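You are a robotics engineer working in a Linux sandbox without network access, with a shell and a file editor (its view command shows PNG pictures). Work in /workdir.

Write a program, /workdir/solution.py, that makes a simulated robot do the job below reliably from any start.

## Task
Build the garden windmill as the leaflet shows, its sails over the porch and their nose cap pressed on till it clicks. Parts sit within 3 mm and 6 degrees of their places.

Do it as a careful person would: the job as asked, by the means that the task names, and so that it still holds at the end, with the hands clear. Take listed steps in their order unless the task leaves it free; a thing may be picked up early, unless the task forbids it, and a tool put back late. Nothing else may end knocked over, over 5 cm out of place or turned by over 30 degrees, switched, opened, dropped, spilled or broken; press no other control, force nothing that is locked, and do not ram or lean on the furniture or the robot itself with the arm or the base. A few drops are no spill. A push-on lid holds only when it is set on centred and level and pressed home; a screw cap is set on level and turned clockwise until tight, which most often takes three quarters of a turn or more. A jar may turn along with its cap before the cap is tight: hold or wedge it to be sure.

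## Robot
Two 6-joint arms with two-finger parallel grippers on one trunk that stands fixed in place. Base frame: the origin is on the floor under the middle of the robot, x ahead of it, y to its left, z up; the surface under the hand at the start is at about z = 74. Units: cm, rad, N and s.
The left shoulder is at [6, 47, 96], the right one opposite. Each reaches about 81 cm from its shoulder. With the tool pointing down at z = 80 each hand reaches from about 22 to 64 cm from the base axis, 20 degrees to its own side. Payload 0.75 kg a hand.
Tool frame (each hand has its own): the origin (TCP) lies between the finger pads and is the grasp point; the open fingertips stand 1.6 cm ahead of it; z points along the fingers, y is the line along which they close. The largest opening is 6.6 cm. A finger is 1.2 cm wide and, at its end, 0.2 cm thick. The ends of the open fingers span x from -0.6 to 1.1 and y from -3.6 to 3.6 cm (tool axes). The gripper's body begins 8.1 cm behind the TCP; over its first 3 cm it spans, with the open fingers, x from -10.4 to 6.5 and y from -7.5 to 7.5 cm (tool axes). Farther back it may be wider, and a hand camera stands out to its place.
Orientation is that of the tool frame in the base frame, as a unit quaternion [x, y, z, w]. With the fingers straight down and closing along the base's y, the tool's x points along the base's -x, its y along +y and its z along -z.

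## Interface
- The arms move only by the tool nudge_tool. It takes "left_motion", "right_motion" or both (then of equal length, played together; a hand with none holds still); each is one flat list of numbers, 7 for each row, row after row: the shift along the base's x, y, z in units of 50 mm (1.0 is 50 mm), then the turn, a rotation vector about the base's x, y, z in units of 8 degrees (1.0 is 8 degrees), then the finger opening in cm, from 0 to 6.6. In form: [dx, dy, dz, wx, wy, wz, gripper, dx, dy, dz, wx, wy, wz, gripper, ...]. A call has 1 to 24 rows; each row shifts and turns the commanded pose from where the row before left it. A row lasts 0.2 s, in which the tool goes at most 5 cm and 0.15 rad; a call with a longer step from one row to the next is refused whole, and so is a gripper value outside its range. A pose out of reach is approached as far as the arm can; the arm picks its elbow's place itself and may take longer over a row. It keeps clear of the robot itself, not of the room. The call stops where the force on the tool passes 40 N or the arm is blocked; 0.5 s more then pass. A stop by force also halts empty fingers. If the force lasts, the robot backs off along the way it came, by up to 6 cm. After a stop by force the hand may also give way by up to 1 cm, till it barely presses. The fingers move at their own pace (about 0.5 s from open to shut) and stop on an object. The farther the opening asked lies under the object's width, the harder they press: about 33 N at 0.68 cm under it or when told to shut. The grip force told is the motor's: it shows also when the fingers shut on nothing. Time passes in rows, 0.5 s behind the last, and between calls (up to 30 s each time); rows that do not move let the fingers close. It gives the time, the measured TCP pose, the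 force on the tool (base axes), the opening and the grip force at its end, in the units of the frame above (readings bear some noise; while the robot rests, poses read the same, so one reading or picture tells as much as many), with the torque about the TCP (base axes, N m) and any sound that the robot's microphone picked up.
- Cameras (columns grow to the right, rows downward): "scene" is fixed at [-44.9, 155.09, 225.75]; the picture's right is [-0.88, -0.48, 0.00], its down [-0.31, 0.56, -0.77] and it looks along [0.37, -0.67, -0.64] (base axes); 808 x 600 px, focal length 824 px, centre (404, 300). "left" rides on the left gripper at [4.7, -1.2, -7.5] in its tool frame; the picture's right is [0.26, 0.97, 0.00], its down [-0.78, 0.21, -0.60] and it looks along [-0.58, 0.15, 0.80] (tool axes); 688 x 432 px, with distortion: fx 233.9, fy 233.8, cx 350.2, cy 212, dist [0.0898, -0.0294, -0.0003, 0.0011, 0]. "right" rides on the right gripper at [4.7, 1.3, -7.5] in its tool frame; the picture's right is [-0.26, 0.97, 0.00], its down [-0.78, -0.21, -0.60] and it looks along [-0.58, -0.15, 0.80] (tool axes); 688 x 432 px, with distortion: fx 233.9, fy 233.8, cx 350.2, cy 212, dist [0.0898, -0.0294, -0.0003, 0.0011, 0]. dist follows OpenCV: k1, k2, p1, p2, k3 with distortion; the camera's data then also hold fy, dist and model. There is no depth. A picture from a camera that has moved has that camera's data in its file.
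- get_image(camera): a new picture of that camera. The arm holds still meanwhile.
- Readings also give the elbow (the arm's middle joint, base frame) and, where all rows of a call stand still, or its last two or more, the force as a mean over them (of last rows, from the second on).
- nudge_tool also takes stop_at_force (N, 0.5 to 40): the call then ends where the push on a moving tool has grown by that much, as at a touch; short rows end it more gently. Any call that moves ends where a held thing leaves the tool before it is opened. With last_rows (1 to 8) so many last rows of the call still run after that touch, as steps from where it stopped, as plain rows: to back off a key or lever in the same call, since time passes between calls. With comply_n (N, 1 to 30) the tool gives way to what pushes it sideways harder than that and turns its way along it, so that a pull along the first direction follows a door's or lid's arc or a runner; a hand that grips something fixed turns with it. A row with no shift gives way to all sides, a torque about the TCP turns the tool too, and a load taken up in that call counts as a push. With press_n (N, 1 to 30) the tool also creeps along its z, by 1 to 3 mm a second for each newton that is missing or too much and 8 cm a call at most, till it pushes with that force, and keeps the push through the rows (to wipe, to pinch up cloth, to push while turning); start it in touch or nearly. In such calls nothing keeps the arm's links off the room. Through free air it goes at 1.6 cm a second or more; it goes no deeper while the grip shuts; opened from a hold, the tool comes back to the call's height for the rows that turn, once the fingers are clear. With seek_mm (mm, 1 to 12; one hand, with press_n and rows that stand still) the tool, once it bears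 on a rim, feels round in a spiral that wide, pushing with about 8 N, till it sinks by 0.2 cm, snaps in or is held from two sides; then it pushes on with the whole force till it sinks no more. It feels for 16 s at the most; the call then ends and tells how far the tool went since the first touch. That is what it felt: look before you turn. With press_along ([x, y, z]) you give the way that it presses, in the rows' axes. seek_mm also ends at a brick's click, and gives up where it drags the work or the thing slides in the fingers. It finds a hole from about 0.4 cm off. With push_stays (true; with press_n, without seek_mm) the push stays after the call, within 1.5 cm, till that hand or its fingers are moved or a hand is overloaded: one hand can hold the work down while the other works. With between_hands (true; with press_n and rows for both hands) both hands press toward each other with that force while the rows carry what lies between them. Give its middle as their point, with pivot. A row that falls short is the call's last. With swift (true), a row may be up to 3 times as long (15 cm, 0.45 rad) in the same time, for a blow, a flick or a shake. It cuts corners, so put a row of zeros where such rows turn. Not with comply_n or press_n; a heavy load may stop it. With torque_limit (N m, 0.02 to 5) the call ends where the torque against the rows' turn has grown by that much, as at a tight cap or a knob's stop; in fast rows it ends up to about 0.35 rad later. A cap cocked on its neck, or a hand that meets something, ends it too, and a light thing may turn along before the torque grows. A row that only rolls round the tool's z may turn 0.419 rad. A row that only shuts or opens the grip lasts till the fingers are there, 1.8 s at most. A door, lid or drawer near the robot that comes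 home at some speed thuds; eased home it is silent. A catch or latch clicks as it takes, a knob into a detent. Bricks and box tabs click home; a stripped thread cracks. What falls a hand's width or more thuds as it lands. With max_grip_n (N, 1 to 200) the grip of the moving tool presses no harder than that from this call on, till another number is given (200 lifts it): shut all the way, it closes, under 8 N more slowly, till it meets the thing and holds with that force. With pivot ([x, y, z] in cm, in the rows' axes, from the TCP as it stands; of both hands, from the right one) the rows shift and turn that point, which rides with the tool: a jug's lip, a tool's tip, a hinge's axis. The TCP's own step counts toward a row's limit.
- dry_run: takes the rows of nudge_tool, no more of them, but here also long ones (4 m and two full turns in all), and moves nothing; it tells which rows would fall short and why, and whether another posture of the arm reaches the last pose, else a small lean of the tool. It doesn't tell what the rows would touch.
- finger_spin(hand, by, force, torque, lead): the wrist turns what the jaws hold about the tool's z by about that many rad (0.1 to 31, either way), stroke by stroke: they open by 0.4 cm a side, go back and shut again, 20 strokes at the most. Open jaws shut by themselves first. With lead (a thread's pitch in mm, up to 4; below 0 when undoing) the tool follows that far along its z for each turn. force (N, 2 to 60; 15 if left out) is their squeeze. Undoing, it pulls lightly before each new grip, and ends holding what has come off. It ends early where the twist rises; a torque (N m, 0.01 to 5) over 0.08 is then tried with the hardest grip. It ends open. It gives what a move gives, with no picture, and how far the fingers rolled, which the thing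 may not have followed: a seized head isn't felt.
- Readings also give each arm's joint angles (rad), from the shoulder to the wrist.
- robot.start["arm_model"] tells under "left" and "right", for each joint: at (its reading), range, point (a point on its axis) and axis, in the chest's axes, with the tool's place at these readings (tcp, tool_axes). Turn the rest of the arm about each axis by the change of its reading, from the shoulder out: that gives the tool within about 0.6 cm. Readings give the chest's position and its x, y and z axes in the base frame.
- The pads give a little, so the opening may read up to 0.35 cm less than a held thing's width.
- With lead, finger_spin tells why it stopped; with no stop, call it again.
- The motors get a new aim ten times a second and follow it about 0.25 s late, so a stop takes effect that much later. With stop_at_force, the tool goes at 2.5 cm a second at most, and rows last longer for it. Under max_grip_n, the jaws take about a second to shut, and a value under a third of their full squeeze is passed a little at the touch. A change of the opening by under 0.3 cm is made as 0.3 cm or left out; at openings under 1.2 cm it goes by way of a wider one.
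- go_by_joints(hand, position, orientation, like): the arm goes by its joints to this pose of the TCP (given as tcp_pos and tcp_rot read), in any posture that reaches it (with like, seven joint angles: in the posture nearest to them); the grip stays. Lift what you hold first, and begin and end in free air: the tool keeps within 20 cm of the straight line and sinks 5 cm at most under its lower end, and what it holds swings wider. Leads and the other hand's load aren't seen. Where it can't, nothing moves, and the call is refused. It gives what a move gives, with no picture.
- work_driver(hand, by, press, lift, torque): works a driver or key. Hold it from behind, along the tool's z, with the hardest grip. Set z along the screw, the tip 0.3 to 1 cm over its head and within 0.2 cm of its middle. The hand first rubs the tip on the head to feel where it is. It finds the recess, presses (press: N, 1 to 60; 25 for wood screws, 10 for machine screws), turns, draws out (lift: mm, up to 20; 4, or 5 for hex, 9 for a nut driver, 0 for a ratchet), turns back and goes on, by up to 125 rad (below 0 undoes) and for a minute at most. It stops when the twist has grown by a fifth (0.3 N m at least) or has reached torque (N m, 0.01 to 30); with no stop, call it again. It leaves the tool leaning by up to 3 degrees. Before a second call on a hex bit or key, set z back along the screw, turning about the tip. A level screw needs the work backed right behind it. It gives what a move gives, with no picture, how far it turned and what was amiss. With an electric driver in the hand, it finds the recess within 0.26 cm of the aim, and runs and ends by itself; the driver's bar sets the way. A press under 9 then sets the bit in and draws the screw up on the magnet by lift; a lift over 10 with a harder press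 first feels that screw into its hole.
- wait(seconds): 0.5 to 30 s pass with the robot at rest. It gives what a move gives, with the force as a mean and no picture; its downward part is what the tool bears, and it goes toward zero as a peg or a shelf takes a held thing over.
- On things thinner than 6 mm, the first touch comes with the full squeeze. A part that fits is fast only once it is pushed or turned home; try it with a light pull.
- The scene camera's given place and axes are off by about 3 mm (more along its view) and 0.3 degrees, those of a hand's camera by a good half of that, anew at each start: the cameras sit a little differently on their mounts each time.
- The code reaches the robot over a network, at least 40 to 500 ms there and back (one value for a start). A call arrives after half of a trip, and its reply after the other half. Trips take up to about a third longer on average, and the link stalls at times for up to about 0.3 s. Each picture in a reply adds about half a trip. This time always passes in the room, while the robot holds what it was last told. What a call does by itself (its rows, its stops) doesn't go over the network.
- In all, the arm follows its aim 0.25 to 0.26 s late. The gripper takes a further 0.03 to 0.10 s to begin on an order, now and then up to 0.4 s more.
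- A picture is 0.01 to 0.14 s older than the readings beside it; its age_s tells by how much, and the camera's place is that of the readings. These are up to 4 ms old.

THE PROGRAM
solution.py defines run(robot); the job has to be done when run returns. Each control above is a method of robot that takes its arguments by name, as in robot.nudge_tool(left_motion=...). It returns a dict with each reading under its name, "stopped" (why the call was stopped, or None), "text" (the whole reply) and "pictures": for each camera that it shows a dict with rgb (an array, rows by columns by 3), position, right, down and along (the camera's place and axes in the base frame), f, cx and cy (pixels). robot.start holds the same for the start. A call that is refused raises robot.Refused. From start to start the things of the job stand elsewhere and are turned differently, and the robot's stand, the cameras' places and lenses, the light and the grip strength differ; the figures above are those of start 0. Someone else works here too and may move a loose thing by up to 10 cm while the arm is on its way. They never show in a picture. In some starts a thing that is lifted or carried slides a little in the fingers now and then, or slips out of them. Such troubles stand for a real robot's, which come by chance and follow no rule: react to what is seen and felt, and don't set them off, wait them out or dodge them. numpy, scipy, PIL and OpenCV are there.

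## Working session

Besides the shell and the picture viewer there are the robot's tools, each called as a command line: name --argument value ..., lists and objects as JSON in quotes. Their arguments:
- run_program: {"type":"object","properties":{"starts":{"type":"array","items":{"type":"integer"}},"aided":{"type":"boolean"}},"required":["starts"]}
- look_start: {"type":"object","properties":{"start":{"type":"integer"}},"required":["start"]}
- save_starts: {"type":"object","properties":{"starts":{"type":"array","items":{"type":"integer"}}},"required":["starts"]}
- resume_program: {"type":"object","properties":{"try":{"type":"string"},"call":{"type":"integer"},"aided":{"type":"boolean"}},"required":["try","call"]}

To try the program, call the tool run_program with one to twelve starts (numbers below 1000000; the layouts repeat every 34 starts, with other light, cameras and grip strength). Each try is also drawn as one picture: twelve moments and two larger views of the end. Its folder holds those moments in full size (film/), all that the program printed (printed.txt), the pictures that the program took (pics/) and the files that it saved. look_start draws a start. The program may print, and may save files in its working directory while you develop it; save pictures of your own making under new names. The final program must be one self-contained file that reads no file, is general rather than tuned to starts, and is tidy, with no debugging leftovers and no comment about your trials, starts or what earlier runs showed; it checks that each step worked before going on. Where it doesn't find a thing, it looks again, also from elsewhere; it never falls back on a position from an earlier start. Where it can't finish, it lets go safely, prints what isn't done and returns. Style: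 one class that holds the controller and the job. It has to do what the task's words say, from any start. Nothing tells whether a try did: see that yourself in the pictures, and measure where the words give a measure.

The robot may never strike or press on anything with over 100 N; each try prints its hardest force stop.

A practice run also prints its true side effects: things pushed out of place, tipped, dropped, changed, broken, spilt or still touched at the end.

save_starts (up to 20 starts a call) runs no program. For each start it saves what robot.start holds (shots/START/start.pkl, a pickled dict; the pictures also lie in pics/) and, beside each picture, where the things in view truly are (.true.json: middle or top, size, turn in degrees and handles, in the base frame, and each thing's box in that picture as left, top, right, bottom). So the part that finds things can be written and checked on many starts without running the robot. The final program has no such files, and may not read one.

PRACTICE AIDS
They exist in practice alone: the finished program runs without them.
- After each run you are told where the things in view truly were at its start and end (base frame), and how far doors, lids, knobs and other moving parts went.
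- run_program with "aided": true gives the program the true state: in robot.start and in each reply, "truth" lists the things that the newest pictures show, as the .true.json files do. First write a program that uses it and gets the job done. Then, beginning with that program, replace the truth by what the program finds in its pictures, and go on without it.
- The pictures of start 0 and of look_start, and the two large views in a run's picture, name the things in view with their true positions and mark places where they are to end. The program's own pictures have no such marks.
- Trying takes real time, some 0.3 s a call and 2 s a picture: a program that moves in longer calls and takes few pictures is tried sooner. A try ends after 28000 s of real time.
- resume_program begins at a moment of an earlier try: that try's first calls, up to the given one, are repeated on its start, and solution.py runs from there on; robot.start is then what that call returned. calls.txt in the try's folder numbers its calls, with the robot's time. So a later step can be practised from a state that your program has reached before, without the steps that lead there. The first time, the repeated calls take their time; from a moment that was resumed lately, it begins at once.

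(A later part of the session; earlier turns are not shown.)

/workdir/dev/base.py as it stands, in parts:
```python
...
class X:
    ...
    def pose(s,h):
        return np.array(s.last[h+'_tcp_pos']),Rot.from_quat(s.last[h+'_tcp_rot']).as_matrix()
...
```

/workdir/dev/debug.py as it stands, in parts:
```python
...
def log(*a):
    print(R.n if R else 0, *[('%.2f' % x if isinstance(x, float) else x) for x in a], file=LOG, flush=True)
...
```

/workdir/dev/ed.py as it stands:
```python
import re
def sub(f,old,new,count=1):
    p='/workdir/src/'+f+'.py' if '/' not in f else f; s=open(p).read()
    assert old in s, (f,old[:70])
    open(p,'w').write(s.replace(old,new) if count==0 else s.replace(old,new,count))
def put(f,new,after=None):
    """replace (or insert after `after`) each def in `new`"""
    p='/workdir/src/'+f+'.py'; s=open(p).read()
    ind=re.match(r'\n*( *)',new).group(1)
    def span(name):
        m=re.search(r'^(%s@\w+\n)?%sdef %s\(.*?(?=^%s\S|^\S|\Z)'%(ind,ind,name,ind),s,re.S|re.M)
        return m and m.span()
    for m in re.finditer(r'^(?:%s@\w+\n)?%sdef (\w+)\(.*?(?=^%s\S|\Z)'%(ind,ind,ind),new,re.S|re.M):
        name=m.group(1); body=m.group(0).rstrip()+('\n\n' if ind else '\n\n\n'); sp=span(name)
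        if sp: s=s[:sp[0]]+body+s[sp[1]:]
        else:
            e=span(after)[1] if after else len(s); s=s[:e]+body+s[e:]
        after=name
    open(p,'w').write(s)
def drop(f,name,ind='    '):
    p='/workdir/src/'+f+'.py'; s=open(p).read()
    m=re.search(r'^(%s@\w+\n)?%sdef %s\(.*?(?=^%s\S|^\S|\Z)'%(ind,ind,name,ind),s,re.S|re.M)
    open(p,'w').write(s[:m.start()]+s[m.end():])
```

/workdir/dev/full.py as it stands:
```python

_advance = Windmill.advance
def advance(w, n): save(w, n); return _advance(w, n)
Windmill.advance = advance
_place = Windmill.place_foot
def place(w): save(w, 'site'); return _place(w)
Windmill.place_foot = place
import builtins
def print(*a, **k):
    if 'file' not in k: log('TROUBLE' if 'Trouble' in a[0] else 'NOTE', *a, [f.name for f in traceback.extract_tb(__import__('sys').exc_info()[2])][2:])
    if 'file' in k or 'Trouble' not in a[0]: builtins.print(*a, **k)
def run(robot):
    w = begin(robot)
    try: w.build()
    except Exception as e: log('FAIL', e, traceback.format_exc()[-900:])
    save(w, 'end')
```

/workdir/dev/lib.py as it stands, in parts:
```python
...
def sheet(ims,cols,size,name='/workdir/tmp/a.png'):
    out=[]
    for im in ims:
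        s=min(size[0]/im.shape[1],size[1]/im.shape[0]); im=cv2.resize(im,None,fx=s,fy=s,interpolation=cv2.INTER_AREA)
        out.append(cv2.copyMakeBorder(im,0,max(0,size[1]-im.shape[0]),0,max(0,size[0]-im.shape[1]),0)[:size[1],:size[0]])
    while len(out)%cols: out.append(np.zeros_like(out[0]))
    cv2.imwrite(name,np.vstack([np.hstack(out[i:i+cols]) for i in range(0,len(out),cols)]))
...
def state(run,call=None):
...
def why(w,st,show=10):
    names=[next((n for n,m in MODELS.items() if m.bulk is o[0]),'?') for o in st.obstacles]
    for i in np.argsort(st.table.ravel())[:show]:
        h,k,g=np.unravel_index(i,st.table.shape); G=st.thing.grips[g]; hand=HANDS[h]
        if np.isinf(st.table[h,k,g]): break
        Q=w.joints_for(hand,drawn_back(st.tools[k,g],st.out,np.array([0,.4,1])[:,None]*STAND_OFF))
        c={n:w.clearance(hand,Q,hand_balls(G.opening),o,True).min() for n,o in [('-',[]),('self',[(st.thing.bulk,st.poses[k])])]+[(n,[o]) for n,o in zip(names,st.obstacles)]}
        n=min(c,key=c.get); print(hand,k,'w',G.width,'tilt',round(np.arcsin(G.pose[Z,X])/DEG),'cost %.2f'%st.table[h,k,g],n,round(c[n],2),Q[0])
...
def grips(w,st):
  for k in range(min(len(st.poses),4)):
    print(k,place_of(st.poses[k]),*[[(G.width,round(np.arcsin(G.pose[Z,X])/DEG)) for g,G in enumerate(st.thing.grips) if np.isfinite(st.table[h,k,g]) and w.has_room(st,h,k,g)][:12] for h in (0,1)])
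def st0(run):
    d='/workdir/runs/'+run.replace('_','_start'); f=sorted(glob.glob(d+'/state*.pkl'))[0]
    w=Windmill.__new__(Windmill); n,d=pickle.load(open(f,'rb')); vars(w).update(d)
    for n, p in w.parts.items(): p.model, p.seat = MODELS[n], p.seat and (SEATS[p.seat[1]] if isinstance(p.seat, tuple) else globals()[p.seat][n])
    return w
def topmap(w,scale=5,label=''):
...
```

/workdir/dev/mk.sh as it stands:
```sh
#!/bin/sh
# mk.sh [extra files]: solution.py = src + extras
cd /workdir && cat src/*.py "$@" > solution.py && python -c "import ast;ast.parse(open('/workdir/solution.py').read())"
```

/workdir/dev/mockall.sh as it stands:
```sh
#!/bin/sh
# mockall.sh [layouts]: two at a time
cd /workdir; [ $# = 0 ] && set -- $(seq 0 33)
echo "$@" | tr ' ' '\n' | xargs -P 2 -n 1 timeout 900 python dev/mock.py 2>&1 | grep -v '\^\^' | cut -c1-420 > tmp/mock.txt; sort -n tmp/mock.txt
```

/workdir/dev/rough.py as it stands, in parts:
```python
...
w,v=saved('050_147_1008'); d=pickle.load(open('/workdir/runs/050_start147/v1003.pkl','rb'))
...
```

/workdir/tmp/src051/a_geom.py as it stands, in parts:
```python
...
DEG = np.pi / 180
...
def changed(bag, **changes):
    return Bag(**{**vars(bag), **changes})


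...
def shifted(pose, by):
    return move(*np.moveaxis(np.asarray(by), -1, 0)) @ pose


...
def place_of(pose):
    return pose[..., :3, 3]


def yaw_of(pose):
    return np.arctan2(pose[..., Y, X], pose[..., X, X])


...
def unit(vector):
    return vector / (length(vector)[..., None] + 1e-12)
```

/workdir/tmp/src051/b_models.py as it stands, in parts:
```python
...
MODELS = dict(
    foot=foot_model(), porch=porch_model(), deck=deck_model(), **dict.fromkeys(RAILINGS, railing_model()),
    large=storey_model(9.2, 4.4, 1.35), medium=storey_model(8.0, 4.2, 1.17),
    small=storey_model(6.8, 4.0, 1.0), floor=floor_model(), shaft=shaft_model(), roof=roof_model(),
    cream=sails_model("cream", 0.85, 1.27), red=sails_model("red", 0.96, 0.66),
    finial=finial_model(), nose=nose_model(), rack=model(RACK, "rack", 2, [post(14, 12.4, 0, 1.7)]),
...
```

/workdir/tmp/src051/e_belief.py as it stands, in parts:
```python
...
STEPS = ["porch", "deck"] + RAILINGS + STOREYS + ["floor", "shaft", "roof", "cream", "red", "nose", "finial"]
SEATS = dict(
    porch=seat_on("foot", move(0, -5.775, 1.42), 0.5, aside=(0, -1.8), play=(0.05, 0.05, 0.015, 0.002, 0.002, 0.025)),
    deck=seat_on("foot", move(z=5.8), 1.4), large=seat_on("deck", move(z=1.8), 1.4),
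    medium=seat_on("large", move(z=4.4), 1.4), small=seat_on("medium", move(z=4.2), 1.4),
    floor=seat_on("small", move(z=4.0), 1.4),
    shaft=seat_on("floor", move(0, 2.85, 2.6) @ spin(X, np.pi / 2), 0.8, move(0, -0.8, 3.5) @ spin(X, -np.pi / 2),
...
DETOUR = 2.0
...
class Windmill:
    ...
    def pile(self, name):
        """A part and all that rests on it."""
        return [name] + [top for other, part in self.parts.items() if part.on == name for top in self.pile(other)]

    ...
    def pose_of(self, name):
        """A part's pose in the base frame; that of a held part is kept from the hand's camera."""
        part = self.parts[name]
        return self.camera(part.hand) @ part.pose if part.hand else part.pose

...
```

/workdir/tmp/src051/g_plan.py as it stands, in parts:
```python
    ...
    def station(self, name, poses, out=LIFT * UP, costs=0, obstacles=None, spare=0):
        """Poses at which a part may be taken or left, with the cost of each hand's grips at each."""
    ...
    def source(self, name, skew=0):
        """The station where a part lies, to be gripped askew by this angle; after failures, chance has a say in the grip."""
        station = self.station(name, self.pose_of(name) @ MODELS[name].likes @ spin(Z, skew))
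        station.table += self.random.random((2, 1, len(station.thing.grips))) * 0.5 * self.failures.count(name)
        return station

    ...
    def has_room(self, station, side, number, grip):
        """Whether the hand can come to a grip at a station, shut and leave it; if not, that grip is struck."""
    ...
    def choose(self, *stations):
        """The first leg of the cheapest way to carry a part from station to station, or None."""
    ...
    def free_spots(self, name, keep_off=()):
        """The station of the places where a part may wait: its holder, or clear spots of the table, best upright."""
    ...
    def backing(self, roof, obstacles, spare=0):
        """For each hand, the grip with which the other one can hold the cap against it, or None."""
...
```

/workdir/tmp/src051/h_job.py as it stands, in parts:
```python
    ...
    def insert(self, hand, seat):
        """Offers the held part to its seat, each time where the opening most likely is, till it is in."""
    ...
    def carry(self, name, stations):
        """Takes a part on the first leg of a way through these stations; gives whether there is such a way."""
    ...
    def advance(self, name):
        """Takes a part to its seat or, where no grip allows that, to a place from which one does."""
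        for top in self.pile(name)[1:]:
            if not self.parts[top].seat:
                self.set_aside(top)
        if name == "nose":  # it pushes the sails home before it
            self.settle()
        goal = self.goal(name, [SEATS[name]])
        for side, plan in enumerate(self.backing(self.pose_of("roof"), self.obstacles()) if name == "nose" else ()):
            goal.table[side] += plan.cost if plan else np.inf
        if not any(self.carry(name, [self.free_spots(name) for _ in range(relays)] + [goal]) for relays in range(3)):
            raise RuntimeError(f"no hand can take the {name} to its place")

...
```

```bash
cd /workdir && cat > tmp/t1.py <<'EOF'
exec(open('/workdir/dev/lib.py').read())
a=st0('051_158'); w=state('051_158',1076); b=state('051_158',1105); c=state('051_158',1129)
sheet([topmap(x,4) for x in (a,w,b,c)],2,(600,320))
for x in (a,w,b,c): print(place_of(x.pose_of('nose')))
s=w.source('nose'); grips(w,Bag(**{**vars(s),'poses':s.poses[:1]})) 
print([(h,round(yaw_of(G.pose)/DEG),round(np.arcsin(G.pose[Z,X])/DEG)) for h in (0,1) for g,G in enumerate(s.thing.grips) if np.isfinite(s.table[h,0,g]) and w.has_room(s,h,0,g)])
why(w,w.source('nose'),5)
EOF
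python tmp/t1.py; grep " plan " runs/051_start158/log.txt | head -8
```

```text
[34.25  1.46 73.99]
[42.73 36.88 73.99]
[55.95 -4.65 73.96]
[ 44.68 -25.29  73.94]
0 [42.73 36.88 73.99] [(2.0, 0), (2.0, 10), (2.0, -10), (2.0, 20), (2.0, -20), (2.0, 30), (2.0, -30), (2.0, -40), (2.0, -50), (2.0, 0), (2.0, 10), (2.0, -10)] []
[(0, 180, 0), (0, 180, 10), (0, 180, -10), (0, 180, 20), (0, 180, -20), (0, 180, 30), (0, 180, -30), (0, 180, -40), (0, 180, -50), (0, -165, 0), (0, -165, 10), (0, -165, -10), (0, -165, 20), (0, -165, -20), (0, -165, 30), (0, -165, -30), (0, -165, -40), (0, -165, -50), (0, -150, 0), (0, -150, 10), (0, -150, -10), (0, -150, 20), (0, -150, -20), (0, -150, 30), (0, -150, -30), (0, -150, 40), (0, -150, -40), (0, -150, -50), (0, -135, 0), (0, -135, 10), (0, -135, -10), (0, -135, 20), (0, -135, -20), (0, -135, 30), (0, -135, -30), (0, -135, 40), (0, -135, -40), (0, -135, -50), (0, -120, 0), (0, -120, 10), (0, -120, -10), (0, -120, 20), (0, -120, -20), (0, -120, 30), (0, -120, -30), (0, -120, 40), (0, -120, -40), (0, -120, -50), (0, -105, 0), (0, -105, 10), (0, -105, -10), (0, -105, 20), (0, -105, 30), (0, -105, 40), (0, -105, -40), (0, -90, 0), (0, -90, 10), (0, -90, -10), (0, -90, 20), (0, -90, 30), (0, -90, 40), (0, -75, 0), (0, -75, 10), (0, -75, -10), (0, -75, 20), (0, -75, 30), (0, -75, 40), (0, -60, 0), (0, -60, 10), (0, -60, -10), (0, -60, 20), (0, -60, 30), (0, -60, 40), (0, -60, -40), (0, -45, 0), (0, -45, 10), (0, -45, -10), (0, -45, 20), (0, -45, -20), (0, -45, 30), (0, -45, -30), (0, -45, 40), (0, -45, -40), (0, -30, 0), (0, -30, 10), (0, -30, -10), (0, -30, 20), (0, -30, -20), (0, -30, 30), (0, -30, -30), (0, -30, 40), (0, -30, -40), (0, -30, -50), (0, -15, 0), (0, -15, 10), (0, -15, -10), (0, -15, 20), (0, -15, -20), (0, -15, 30), (0, -15, -30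), (0, -15, 40), (0, -15, -40), (0, -15, -50), (0, 0, 0), (0, 0, 10), (0, 0, -10), (0, 0, 20), (0, 0, -20), (0, 0, 30), (0, 0, -30), (0, 0, 40), (0, 0, -40), (0, 0, -50), (0, 15, 0), (0, 15, 10), (0, 15, -10), (0, 15, 20), (0, 15, -20), (0, 15, 30), (0, 15, -30), (0, 15, 40), (0, 15, -40), (0, 15, -50), (0, 30, 0), (0, 30, 10), (0, 30, -10), (0, 30, 20), (0, 30, -20), (0, 30, 30), (0, 30, -30), (0, 30, 40), (0, 30, -40), (0, 30, -50), (0, 45, 0), (0, 45, 10), (0, 45, -10), (0, 45, 20), (0, 45, -20), (0, 45, 30), (0, 45, -30), (0, 45, 40), (0, 45, -40), (0, 45, -50), (0, 60, 0), (0, 60, 10), (0, 60, -10), (0, 60, 20), (0, 60, -20), (0, 60, 30), (0, 60, -30), (0, 60, 40), (0, 60, -40), (0, 60, -50), (0, 75, 0), (0, 75, 10), (0, 75, 40), (0, 90, 40), (0, 105, 0), (0, 105, 10), (0, 105, 40), (0, 120, 0), (0, 120, 10), (0, 120, -10), (0, 120, -20), (0, 120, -30), (0, 120, 40), (0, 120, -40), (0, 120, -50), (0, 135, 0), (0, 135, 10), (0, 135, -10), (0, 135, 20), (0, 135, -20), (0, 135, 30), (0, 135, -30), (0, 135, 40), (0, 135, -40), (0, 135, -50), (0, 150, 0), (0, 150, 10), (0, 150, -10), (0, 150, 20), (0, 150, -20), (0, 150, 30), (0, 150, -30), (0, 150, 40), (0, 150, -40), (0, 150, -50), (0, 165, 0), (0, 165, 10), (0, 165, -10), (0, 165, 20), (0, 165, -20), (0, 165, 30), (0, 165, -30), (0, 165, 40), (0, 165, -40), (0, 165, -50)]
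left 6 w 2.0 tilt 10 cost 0.07 - 0.26 [-0.25  0.59  1.81 -0.01  0.91 -0.4 ]
left 3 w 2.0 tilt 10 cost 0.07 - 0.25 [-0.33  0.59  1.81  0.15  0.91  0.2 ]
left 5 w 2.0 tilt 10 cost 0.07 - 0.25 [-0.28  0.6   1.8   0.04  0.92 -0.2 ]
left 4 w 2.0 tilt 10 cost 0.07 - 0.25 [-0.3   0.6   1.8   0.09  0.93  0.  ]
left 2 w 2.0 tilt 10 cost 0.07 - 0.25 [-0.35  0.58  1.83  0.2   0.89  0.41]
26 plan porch to None skew 0.00 right 0.45 2.60 -0.00
51 plan floor to None skew 0.00 right 0.57 3.70 0.17
75 plan nose to None skew 0.00 left 0.61 2.00 0.17
231 plan porch to foot skew 0.00 right 0.24 2.60 0.17
257 plan deck to foot skew 0.00 left 2.17 3.00 0.77
310 plan railing 1 to deck skew 0.00 left 3.12 5.40 0.64
341 plan railing 8 to deck skew 0.00 left 0.55 0.50 0.50
383 plan railing 2 to deck skew 0.00 right 1.27 0.50 -0.50
```

View /workdir/tmp/a.png

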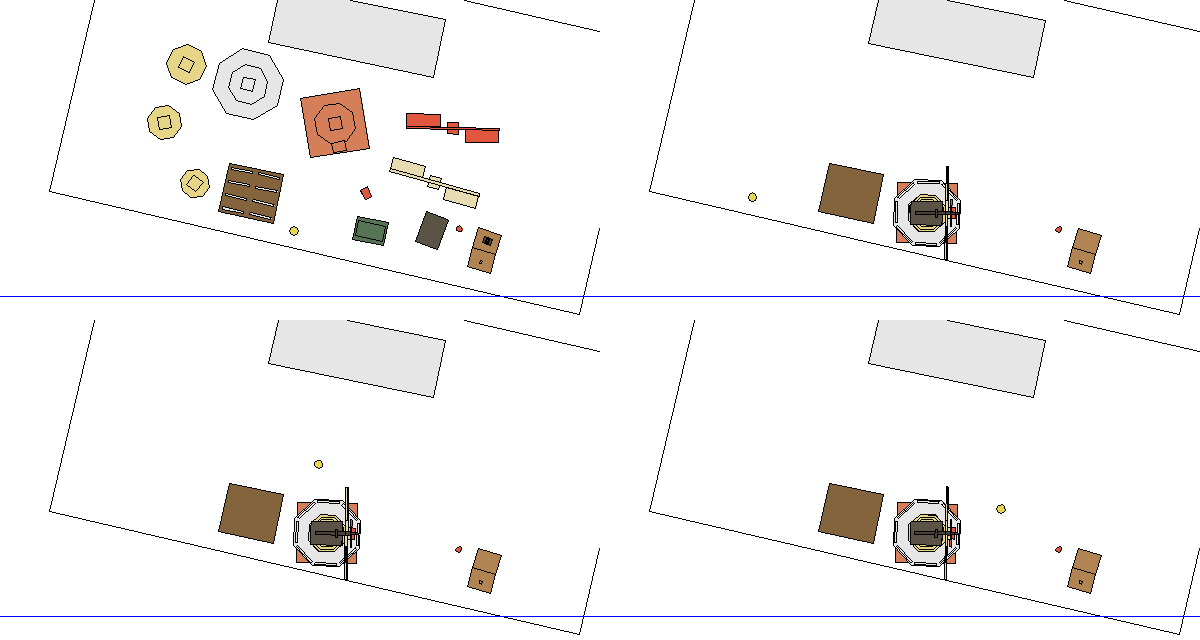

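```bash
cd /workdir && grep -c "no hand can take" runs/04[0156]_*/log.txt runs/05*_*/log.txt | grep -v ":0"; echo; for d in runs/04[0156]_* runs/05*_*; do awk -v d=${d#runs/} '/=====/{st=$3} / plan /&&/to None/{n=$3; for(i=1;i<=NF;i++) if($i=="skew"){h=$(i+2);c=$(i+3);k=$(i+1)}; s=s" "(st=="site"?"*":"") n":"substr(h,1,1)(c>3?"("c")":"")(k+0!=0?"~":"")} END{if(s)print d, s}' $d/log.txt; done | cut -c1-200 | sed 's/_start/_/'
```

```text
runs/040_start80/log.txt:11
runs/041_start86/log.txt:12
runs/041_start93/log.txt:12
runs/050_start147/log.txt:1
runs/051_start158/log.txt:3

040_72  *porch:l *cream:r porch:l(3.44)
040_73  *floor:r porch:l(3.10)
040_74  *floor:r *nose:r *cream:r
040_75  *floor:r roof:r
040_76  *porch:l *floor:r porch:l(4.14) roof:r
040_77  floor:r~
040_78  *floor:r nose:r(3.57)
040_79  *porch:r *roof:r nose:r(3.90)
040_80  *porch:r *small:l *floor:r *nose:r
040_81  *floor:r *nose:r
040_98  *floor:r roof:r
041_82  *floor:r porch:l(3.98)
041_83  *porch:r *floor:l roof:r
041_84  *porch:l *floor:r *nose:r porch:l(3.74)
041_85  *floor:r *nose:r
041_86  *porch:r
041_87  floor:r nose:l
041_88  *porch:l *floor:r *nose:r porch:l
041_89  *roof:r porch:r
041_90  *porch:r *floor:r *nose:r
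041_91  *nose:r porch:r
041_92  *porch:r *floor:r *roof:r *cream:r *nose:r
041_93  porch:r(3.01)
045_100  *porch:r *floor:r *nose:l *finial:r nose:l
045_103  *floor:r *floor:r *cream:r *nose:r large:l nose:r
045_104  *porch:r *floor:r
045_105  *porch:r *floor:r *cream:r *nose:r deck:l(4.07)~ large:l(4.15)~ finial:r
045_116  *floor:r *finial:r porch:l(3.55)
045_120  *porch:r *finial:r nose:r(4.40)
045_127  porch:r red:r~
045_94  *porch:r
045_95  *porch:r red:r~
045_96  *porch:r finial:r
045_97  *porch:r *floor:r *floor:r *nose:r nose:r(3.77)
045_99  *porch:r *roof:r *nose:r finial:r
046_106  *porch:r *cream:r
046_107  *floor:r porch:l(3.14)
046_108  *floor:r finial:r
046_109  *floor:r
046_110  *porch:l *floor:r porch:l(3.07) roof:r
046_111  floor:r(3.23)~
046_112  *floor:l *floor:r finial:r nose:r(3.95)
046_113  *porch:r *roof:r finial:r nose:r(4.35)
046_114  *porch:r *small:l *floor:r *nose:r finial:r red:r(3.04)~
046_115  *floor:r *nose:l nose:l
046_117  *porch:r *floor:l roof:r
046_121  floor:r nose:l
050_144  *porch:l *floor:r porch:l(3.83) floor:r roof:r
050_145  floor:r~
050_146  *floor:l *floor:r finial:r nose:r(4.87)
050_147  *porch:r *roof:r finial:r red:r(3.97)~ red:r(5.84)~
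050_148  *porch:r *small:l *floor:r *nose:r finial:r red:r(3.18)~
050_149  *floor:r *nose:r
050_150  *floor:r *floor:r porch:l
050_151  *porch:r *floor:l roof:r
050_152  *porch:l *floor:r *nose:r nose:r(3.80)
050_153  *floor:r *nose:r
050_154  *porch:r *finial:r nose:r(3.45)
050_156  *porch:l *floor:r *nose:r porch:l(3.12)
051_157  *roof:r porch:r
051_158  *porch:r *floor:r *nose:l nose:l(6.79) nose:r~
051_159  *nose:r porch:r
051_160  *porch:r *floor:r *roof:r *cream:r *nose:r
051_161  porch:r red:r~
051_162  *porch:r
051_163  *porch:r red:r(3.41)~
051_164  *porch:r finial:r
051_165  *porch:r *floor:r *nose:r nose:r(3.32) nose:r(3.55)
051_166  *floor:r roof:r
051_167  *porch:r *roof:r *nose:r porch:r finial:r
051_168  *porch:r *floor:r *floor:r *nose:l nose:l(3.08)
```

```bash
cd /workdir && cat dev/mock.py && cat > tmp/e2.py <<'EOF'
import sys; sys.path.insert(0,'/workdir/dev')
from ed import *
put('g_plan', '''
    def prospect(self, name, foot, spare):
        """The station of a part's seat as it will be in its turn, on a foot that stands within `spare` of this pose."""
        poses, seat = dict(foot=foot), SEATS[name]
        for other in STEPS[:STEPS.index(name)]:
            poses[other] = poses[SEATS[other].on] @ SEATS[other].pose
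        pose, mill = poses[seat.on] @ seat.pose, [(MODELS[other].bulk, at) for other, at in poses.items()]
        fixtures = self.obstacles(["foot"] + STEPS)
        goal = self.station(name, pose[None], (pose @ seat.lead)[:3, :3] @ seat.start, 0, fixtures + mill, spare)
        for side, plan in enumerate(self.backing(poses["roof"], fixtures + mill, spare) if name == "nose" else ()):
            goal.table[side] += plan.cost if plan else np.inf
        return changed(goal, fixtures=fixtures, mill=mill)

    def toil(self, foot, sources, spare, limit=np.inf, moved=()):
        """How awkward the building is with the foot within `spare` of this pose; the count ends past the limit."""
        total = 0
        for name, source in sources.items():
            goal, nearer = self.prospect(name, foot, spare), spare * unit(place_of(source.poses[0] - foot))
            source = changed(source, table=source.table.copy(), tested=source.tested & False,
                             obstacles=goal.fixtures + [(bulk, shifted(pose, nearer)) for bulk, pose in goal.mill])
            direct = name not in moved and self.choose(source, goal)
            if name == "deck":  # too wide to be passed from hand to hand on the crowded table
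                goal.table[int(place_of(source.poses[0])[Y] > 0)] = np.inf
            plan = direct or self.choose(goal, goal)
            total += plan.cost if plan else np.inf
            if plan and not direct and name not in moved:
                walled_in = np.isfinite(sources[name].table).any() and not self.choose(source, source)
                total += DETOUR * (20 if name in ("shaft", "finial") else 8 if walled_in else 1)
            if total >= limit:
                break
        return total
''', after='backing')
put('h_job', '''
    def set_aside(self, name, way):
        """Takes a part, and first what lies on it, off the foot's way; best to where it is within easy reach later."""
        for top in self.pile(name)[::-1]:
            goal, spots = self.prospect(top, way[-1], 0.5), self.free_spots(top, way)
            spots.obstacles += goal.mill
            if not (self.carry(top, [spots, goal]) or self.carry(top, [spots, spots, goal])
                    or self.carry(top, [self.free_spots(top, way)])):
                raise RuntimeError(f"no hand can take the {top} away")
''')
sub('h_job','self.set_aside(top)\n','self.set_aside(top, [self.pose_of("foot")])\n')
EOF
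python tmp/e2.py; diff -r tmp/src051 src | head -90
```

```text
"""mock.py LAYOUT... : runs solution.py's run() on a kinematic stand-in, no vision, no physics"""
import os; os.environ.setdefault('OPENBLAS_NUM_THREADS','1')
import sys,pickle,glob,time
L=pickle.load(open('/workdir/tmp/layouts.pkl','rb'))
def go(s):
    d='/workdir/runs/mock_start%d'%s; os.makedirs(d,exist_ok=True); os.chdir(d)
    for f in glob.glob('*'): os.remove(f)
    G={}; exec(compile(open('/workdir/solution.py').read(),'/workdir/solution.py','exec'),G); globals().update({k:v for k,v in G.items() if k not in('L','go','print')})
    W=G['Windmill']; start=pickle.load(open(f'/workdir/shots/{s}/start.pkl','rb')); box=Bag(grip=None,n=0,seat=None)
    class Robot:
        class Refused(Exception): pass
        def __init__(r):
            r.start=start; r.q={h:np.delete(start['arm_model'][h]['at'],2)*JOINT_SIGNS[h] for h in HANDS}; r.aim=dict(r.q); r.w=dict.fromkeys(HANDS,6.6)
        def to(r,h,aim):
            r.aim[h]=aim
            for _ in range(4): q=r.q[h]; r.q[h]=np.clip(q,aim-(box.w.aims(h,q,1)-q),aim-(box.w.aims(h,q,-1)-q))
        def reply(r):
            box.n+=1; o=dict(stopped=None,text='click' if length(box.w.arms['left'].push[:3])>15 else 'time')
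            for h in HANDS: o.update({h+'_joint angles':np.insert(r.q[h]*JOINT_SIGNS[h],2,0),h+'_tcp_pos':place_of(SHOULDERS[h]@joint_frames(r.q[h])[-1]),h+'_grip_width':r.w[h],h+'_wrist_force':[0]*3,h+'_moment':[0]*3})
            return o
        def nudge_tool(r,**k):
            for h in HANDS:
                rows=np.reshape(k.get(h+'_motion',[]),(-1,7)); assert len(rows)<=24
                for row in rows:
                    assert length(row[:3])<=1 and length(row[3:6])*8*DEG<=.15 and 0<=row[6]<=6.6,row
                    p=joint_frames(r.aim[h])[-1]; p[:3,3]+=row[:3]*5; p[:3,:3]=Rotation.from_rotvec(row[3:6]*8*DEG).as_matrix()@p[:3,:3]
                    r.to(h,solve_joints(p)); r.w[h]=row[6] or (r.w[h] if box.w.arms[h].load else box.grip.width-.1)
            return r.reply()
        def go_by_joints(r,hand,like,**k):
            q0=r.q[hand]; r.to(hand,np.delete(like,2)*JOINT_SIGNS[hand]); w=box.w
            if box.seat:
                z0,z1=[(inv(w.entry(box.seat))@w.tool(hand,q)@w.hold(hand)@box.seat.lead)[Z,3] for q in (q0,r.q[hand])]
                if z1<0: r.q[hand]=q0+(r.q[hand]-q0)*max(z0,0)/(max(z0,0)-z1)
            return r.reply()
        def wait(r,**k): return r.reply()
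    def take_stock(w):
        box.w=w; P,w.table=L[s]
        for n,(p,on) in P.items(): w.enter(n,p,[.05]*3+[.005]*3); w.parts[n].on=on
        if 'nose' not in P: w.enter('nose',upright(30,-30,TABLE,0),[.05]*6)
        for n in RAILINGS+['shaft']: w.parts[n].seat=HOLDERS[n]
        for h in HANDS: w.arms[h].view=develop(start['pictures'][h]); w.arms[h].view.hand=h
    def look(w,hand,**k): box.n+=1; G['R'].n+=1; return Bag(found=list(w.parts),fits={},pose=w.camera(hand))
    reach=W.reach_for
    def reach_for(w,name,hand,grip,*a): box.grip=grip; return reach(w,name,hand,grip,*a)
    low=W.lower
    def lower(w,hand,seat,*a):
        box.seat=seat
        try: return low(w,hand,seat,*a)
        finally: box.seat=None
    W.lower=lower
    W.take_stock,W.look,W.reach_for=take_stock,look,reach_for
    import io,contextlib
    t=time.time()
    with contextlib.redirect_stdout(io.StringIO()): G['run'](Robot())
    pass; text=open('log.txt').read()
    print(s,'calls',box.n,'%.0fs'%(time.time()-t),'carries',text.count(' plan '),'slides',text.count(' slide '),'missing',[n for n in STEPS if not box.w.mounted(n)][-4:],[l[:170] for l in text.split('\n') if 'FAIL' in l or 'TROUBLE' in l or 'Error' in l][:2],text.count('TROUBLE'),flush=True)
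for s in sys.argv[1:]: go(int(s))
diff -r tmp/src051/g_plan.py src/g_plan.py
221a222,233
>     def prospect(self, name, foot, spare):
>         """The station of a part's seat as it will be in its turn, on a foot that stands within `spare` of this pose."""
>         poses, seat = dict(foot=foot), SEATS[name]
>         for other in STEPS[:STEPS.index(name)]:
>             poses[other] = poses[SEATS[other].on] @ SEATS[other].pose
>         pose, mill = poses[seat.on] @ seat.pose, [(MODELS[other].bulk, at) for other, at in poses.items()]
>         fixtures = self.obstacles(["foot"] + STEPS)
>         goal = self.station(name, pose[None], (pose @ seat.lead)[:3, :3] @ seat.start, 0, fixtures + mill, spare)
>         for side, plan in enumerate(self.backing(poses["roof"], fixtures + mill, spare) if name == "nose" else ()):
>             goal.table[side] += plan.cost if plan else np.inf
>         return changed(goal, fixtures=fixtures, mill=mill)
> 
224,227c236
<         poses, total = dict(foot=foot), 0
<         for name in STEPS:
<             poses[name] = poses[SEATS[name].on] @ SEATS[name].pose
<         fixtures = self.obstacles(poses)
---
>         total = 0
229,233c238
<             seat, mill = SEATS[name], [(MODELS[other].bulk, poses[other]) for other in list(poses)[:STEPS.index(name) + 1]]
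<             goal = self.station(name, poses[name][None], (poses[name] @ seat.lead)[:3, :3] @ seat.start, 0, fixtures + mill, spare)
<             for side, plan in enumerate(self.backing(poses["roof"], fixtures + mill, spare) if name == "nose" else ()):
<                 goal.table[side] += plan.cost if plan else np.inf
<             nearer = spare * unit(place_of(source.poses[0] - foot))
---
>             goal, nearer = self.prospect(name, foot, spare), spare * unit(place_of(source.poses[0] - foot))
235c240
<                              obstacles=fixtures + [(bulk, shifted(pose, nearer)) for bulk, pose in mill])
---
>                              obstacles=goal.fixtures + [(bulk, shifted(pose, nearer)) for bulk, pose in goal.mill])
diff -r tmp/src051/h_job.py src/h_job.py
396,397c396,397
<     def set_aside(self, name, keep_off=()):
<         """Takes a part, and first what lies on it, to a place where it is out of the way."""
---
>     def set_aside(self, name, way):
>         """Takes a part, and first what lies on it, off the foot's way; best to where it is within easy reach later."""
399c399,402
<             if not self.carry(top, [self.free_spots(top, keep_off)]):
---
>             goal, spots = self.prospect(top, way[-1], 0.5), self.free_spots(top, way)
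>             spots.obstacles += goal.mill
>             if not (self.carry(top, [spots, goal]) or self.carry(top, [spots, spots, goal])
>                     or self.carry(top, [self.free_spots(top, way)])):
406c409
<                 self.set_aside(top)
---
>                 self.set_aside(top, [self.pose_of("foot")])
```

```bash
cd /workdir && cat > dev/relays.sh <<'EOF'
#!/bin/sh
for d in "$@"; do awk -v d=${d##*_start} '/=====/{st=$3} / plan /{for(i=1;i<=NF;i++) if($i=="skew"){h=$(i+2);c=$(i+3);k=$(i+1)}} / plan /&&/to None/{n=$3; s=s" "(st=="site"?"*":"") n":"substr(h,1,1)(c>4?"("c")":"")(k+0!=0?"~":"")} END{print d, s}' $d/log.txt; done | sort -n
EOF
chmod +x dev/relays.sh; (dev/mockall.sh > tmp/mock051.txt; dev/relays.sh runs/mock_start* > tmp/rel051.txt; dev/mk.sh dev/debug.py dev/full.py; dev/mockall.sh > tmp/mock052.txt; dev/relays.sh runs/mock_start* > tmp/rel052.txt; echo done)
```

```text
Still running in the background as job /tmp/bash_jobs.1000/3f18dd5c1a25 (pid 24530).
```

```bash
cd /workdir && paste -d'|' tmp/rel051.txt tmp/rel052.txt | awk -F'|' '$1!=$2' | sed 's/  */ /g'; for f in tmp/mock051.txt tmp/mock052.txt; do awk '{c+=$6; t+=$4} END{print c, t}' $f; grep -v "missing \[\] \[\] 0" $f; done
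```

```text
0 *floor:r *nose:l porch:l porch:l nose:l|0 *floor:r *nose:r porch:l porch:l
1 *floor:r *cream:r *nose:r large:l nose:r|1 *floor:r *cream:r *nose:l large:l
3 *porch:r *floor:r *cream:r *nose:l finial:r|3 *porch:r *floor:r *cream:r *nose:r finial:r
4 *porch:l *cream:r porch:l(4.09)|4 *porch:r *cream:r
8 *porch:l *floor:r porch:l(4.24) roof:r|8 *porch:r *floor:r roof:r
13 *floor:r *nose:l nose:l|13 *floor:r *nose:r
16 *porch:l *floor:r *nose:r porch:l|16 *porch:r *floor:r *nose:r
20 *porch:l *floor:r *nose:r porch:l|20 *porch:r *floor:r *nose:r
21 *roof:r porch:l|21 *roof:r porch:r
22 *porch:r *floor:r *nose:l nose:l(6.72) nose:l(5.94)|22 *porch:r *floor:r *nose:r
28 *porch:l porch:l finial:r|28 *porch:r finial:r
32 *porch:r *floor:r *nose:l nose:l|32 *porch:r *floor:r *nose:r
796 1778
785 1870
```

```bash
cd /workdir && grep -E "plan|site" runs/mock_start0/log.txt | head -9 | cut -c1-200; grep " plan " runs/mock_start*/log.txt | awk '{for(i=1;i<=NF;i++) if($i=="skew"){c=$(i+3)}; if(c>3.8) print}' | sed 's/runs.mock_start//; s/.log.txt//' | cut -c1-120; cat tmp/rel052.txt | sed 's/  */ /g' | tr '\n' ';'
```

```text
0 ===== site cpu 0
0 site [47.73 -4.42 -1.63] [array([33.  , -4.  ,  0.35])] ['floor', 'nose'] 21.16
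0 plan floor to None skew 0.00 right 1.35 3.70 -0.00
25 plan nose to None skew 0.00 right 2.05 2.00 0.34
139 site [33.   -4.    0.35] [] [] 9.44
139 plan porch to None skew 0.00 left 3.72 1.85 0.64
165 plan porch to None skew 0.00 left 2.47 1.85 0.34
189 plan porch to foot skew 0.00 right 0.84 2.60 -0.64
214 plan deck to foot skew 0.00 left 0.22 3.00 -0.17
10:706 plan nose to None skew 0.00 right 4.39 2.00 0.34
14:111 plan porch to None skew -0.38 left 5.04 1.85 -0.64
0 *floor:r *nose:r porch:l porch:l;1 *floor:r *cream:r *nose:l large:l;2 *porch:r *floor:r;3 *porch:r *floor:r *cream:r *nose:r finial:r;4 *porch:r *cream:r;5 *floor:r porch:l;6 *floor:r finial:r;7 *floor:r;8 *porch:r *floor:r roof:r;9 *red:r floor:r~;10 *floor:r finial:r nose:r(4.39);11 *porch:r *roof:r finial:r nose:r;12 *porch:r *small:l *floor:r *nose:r finial:r red:r;13 *floor:r *nose:r;14 *floor:r porch:l(5.04)~;15 *porch:r *floor:l roof:r;16 *porch:r *floor:r *nose:r;17 *floor:r *nose:r;18 *deck:l roof:r red:r;19 floor:r nose:l;20 *porch:r *floor:r *nose:r;21 *roof:r porch:r;22 *porch:r *floor:r *nose:r;23 *nose:r porch:r;24 *porch:r *floor:r *roof:r *cream:r *nose:r;25 porch:r;26 *porch:r;27 *porch:r red:r~;28 *porch:r finial:r;29 *floor:r *nose:r large:l;30 *floor:r roof:r;31 *porch:r *roof:r *nose:r finial:r;32 *porch:r *floor:r *nose:r;33 *porch:r finial:r;
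```

```bash
cd /workdir && for r in 050; do rm -rf runs/${r}_*/pics runs/${r}_*/v*.pkl runs/${r}_*/v*.jpg; done; rm -rf tmp/src052; cp -r src tmp/src052; df -h . | tail -1; tail -5 solution.py
```

```text
/dev/vda        252G   40G   42G  50% /
def run(robot):
    w = begin(robot)
    try: w.build()
    except Exception as e: log('FAIL', e, traceback.format_exc()[-900:])
    save(w, 'end')
```

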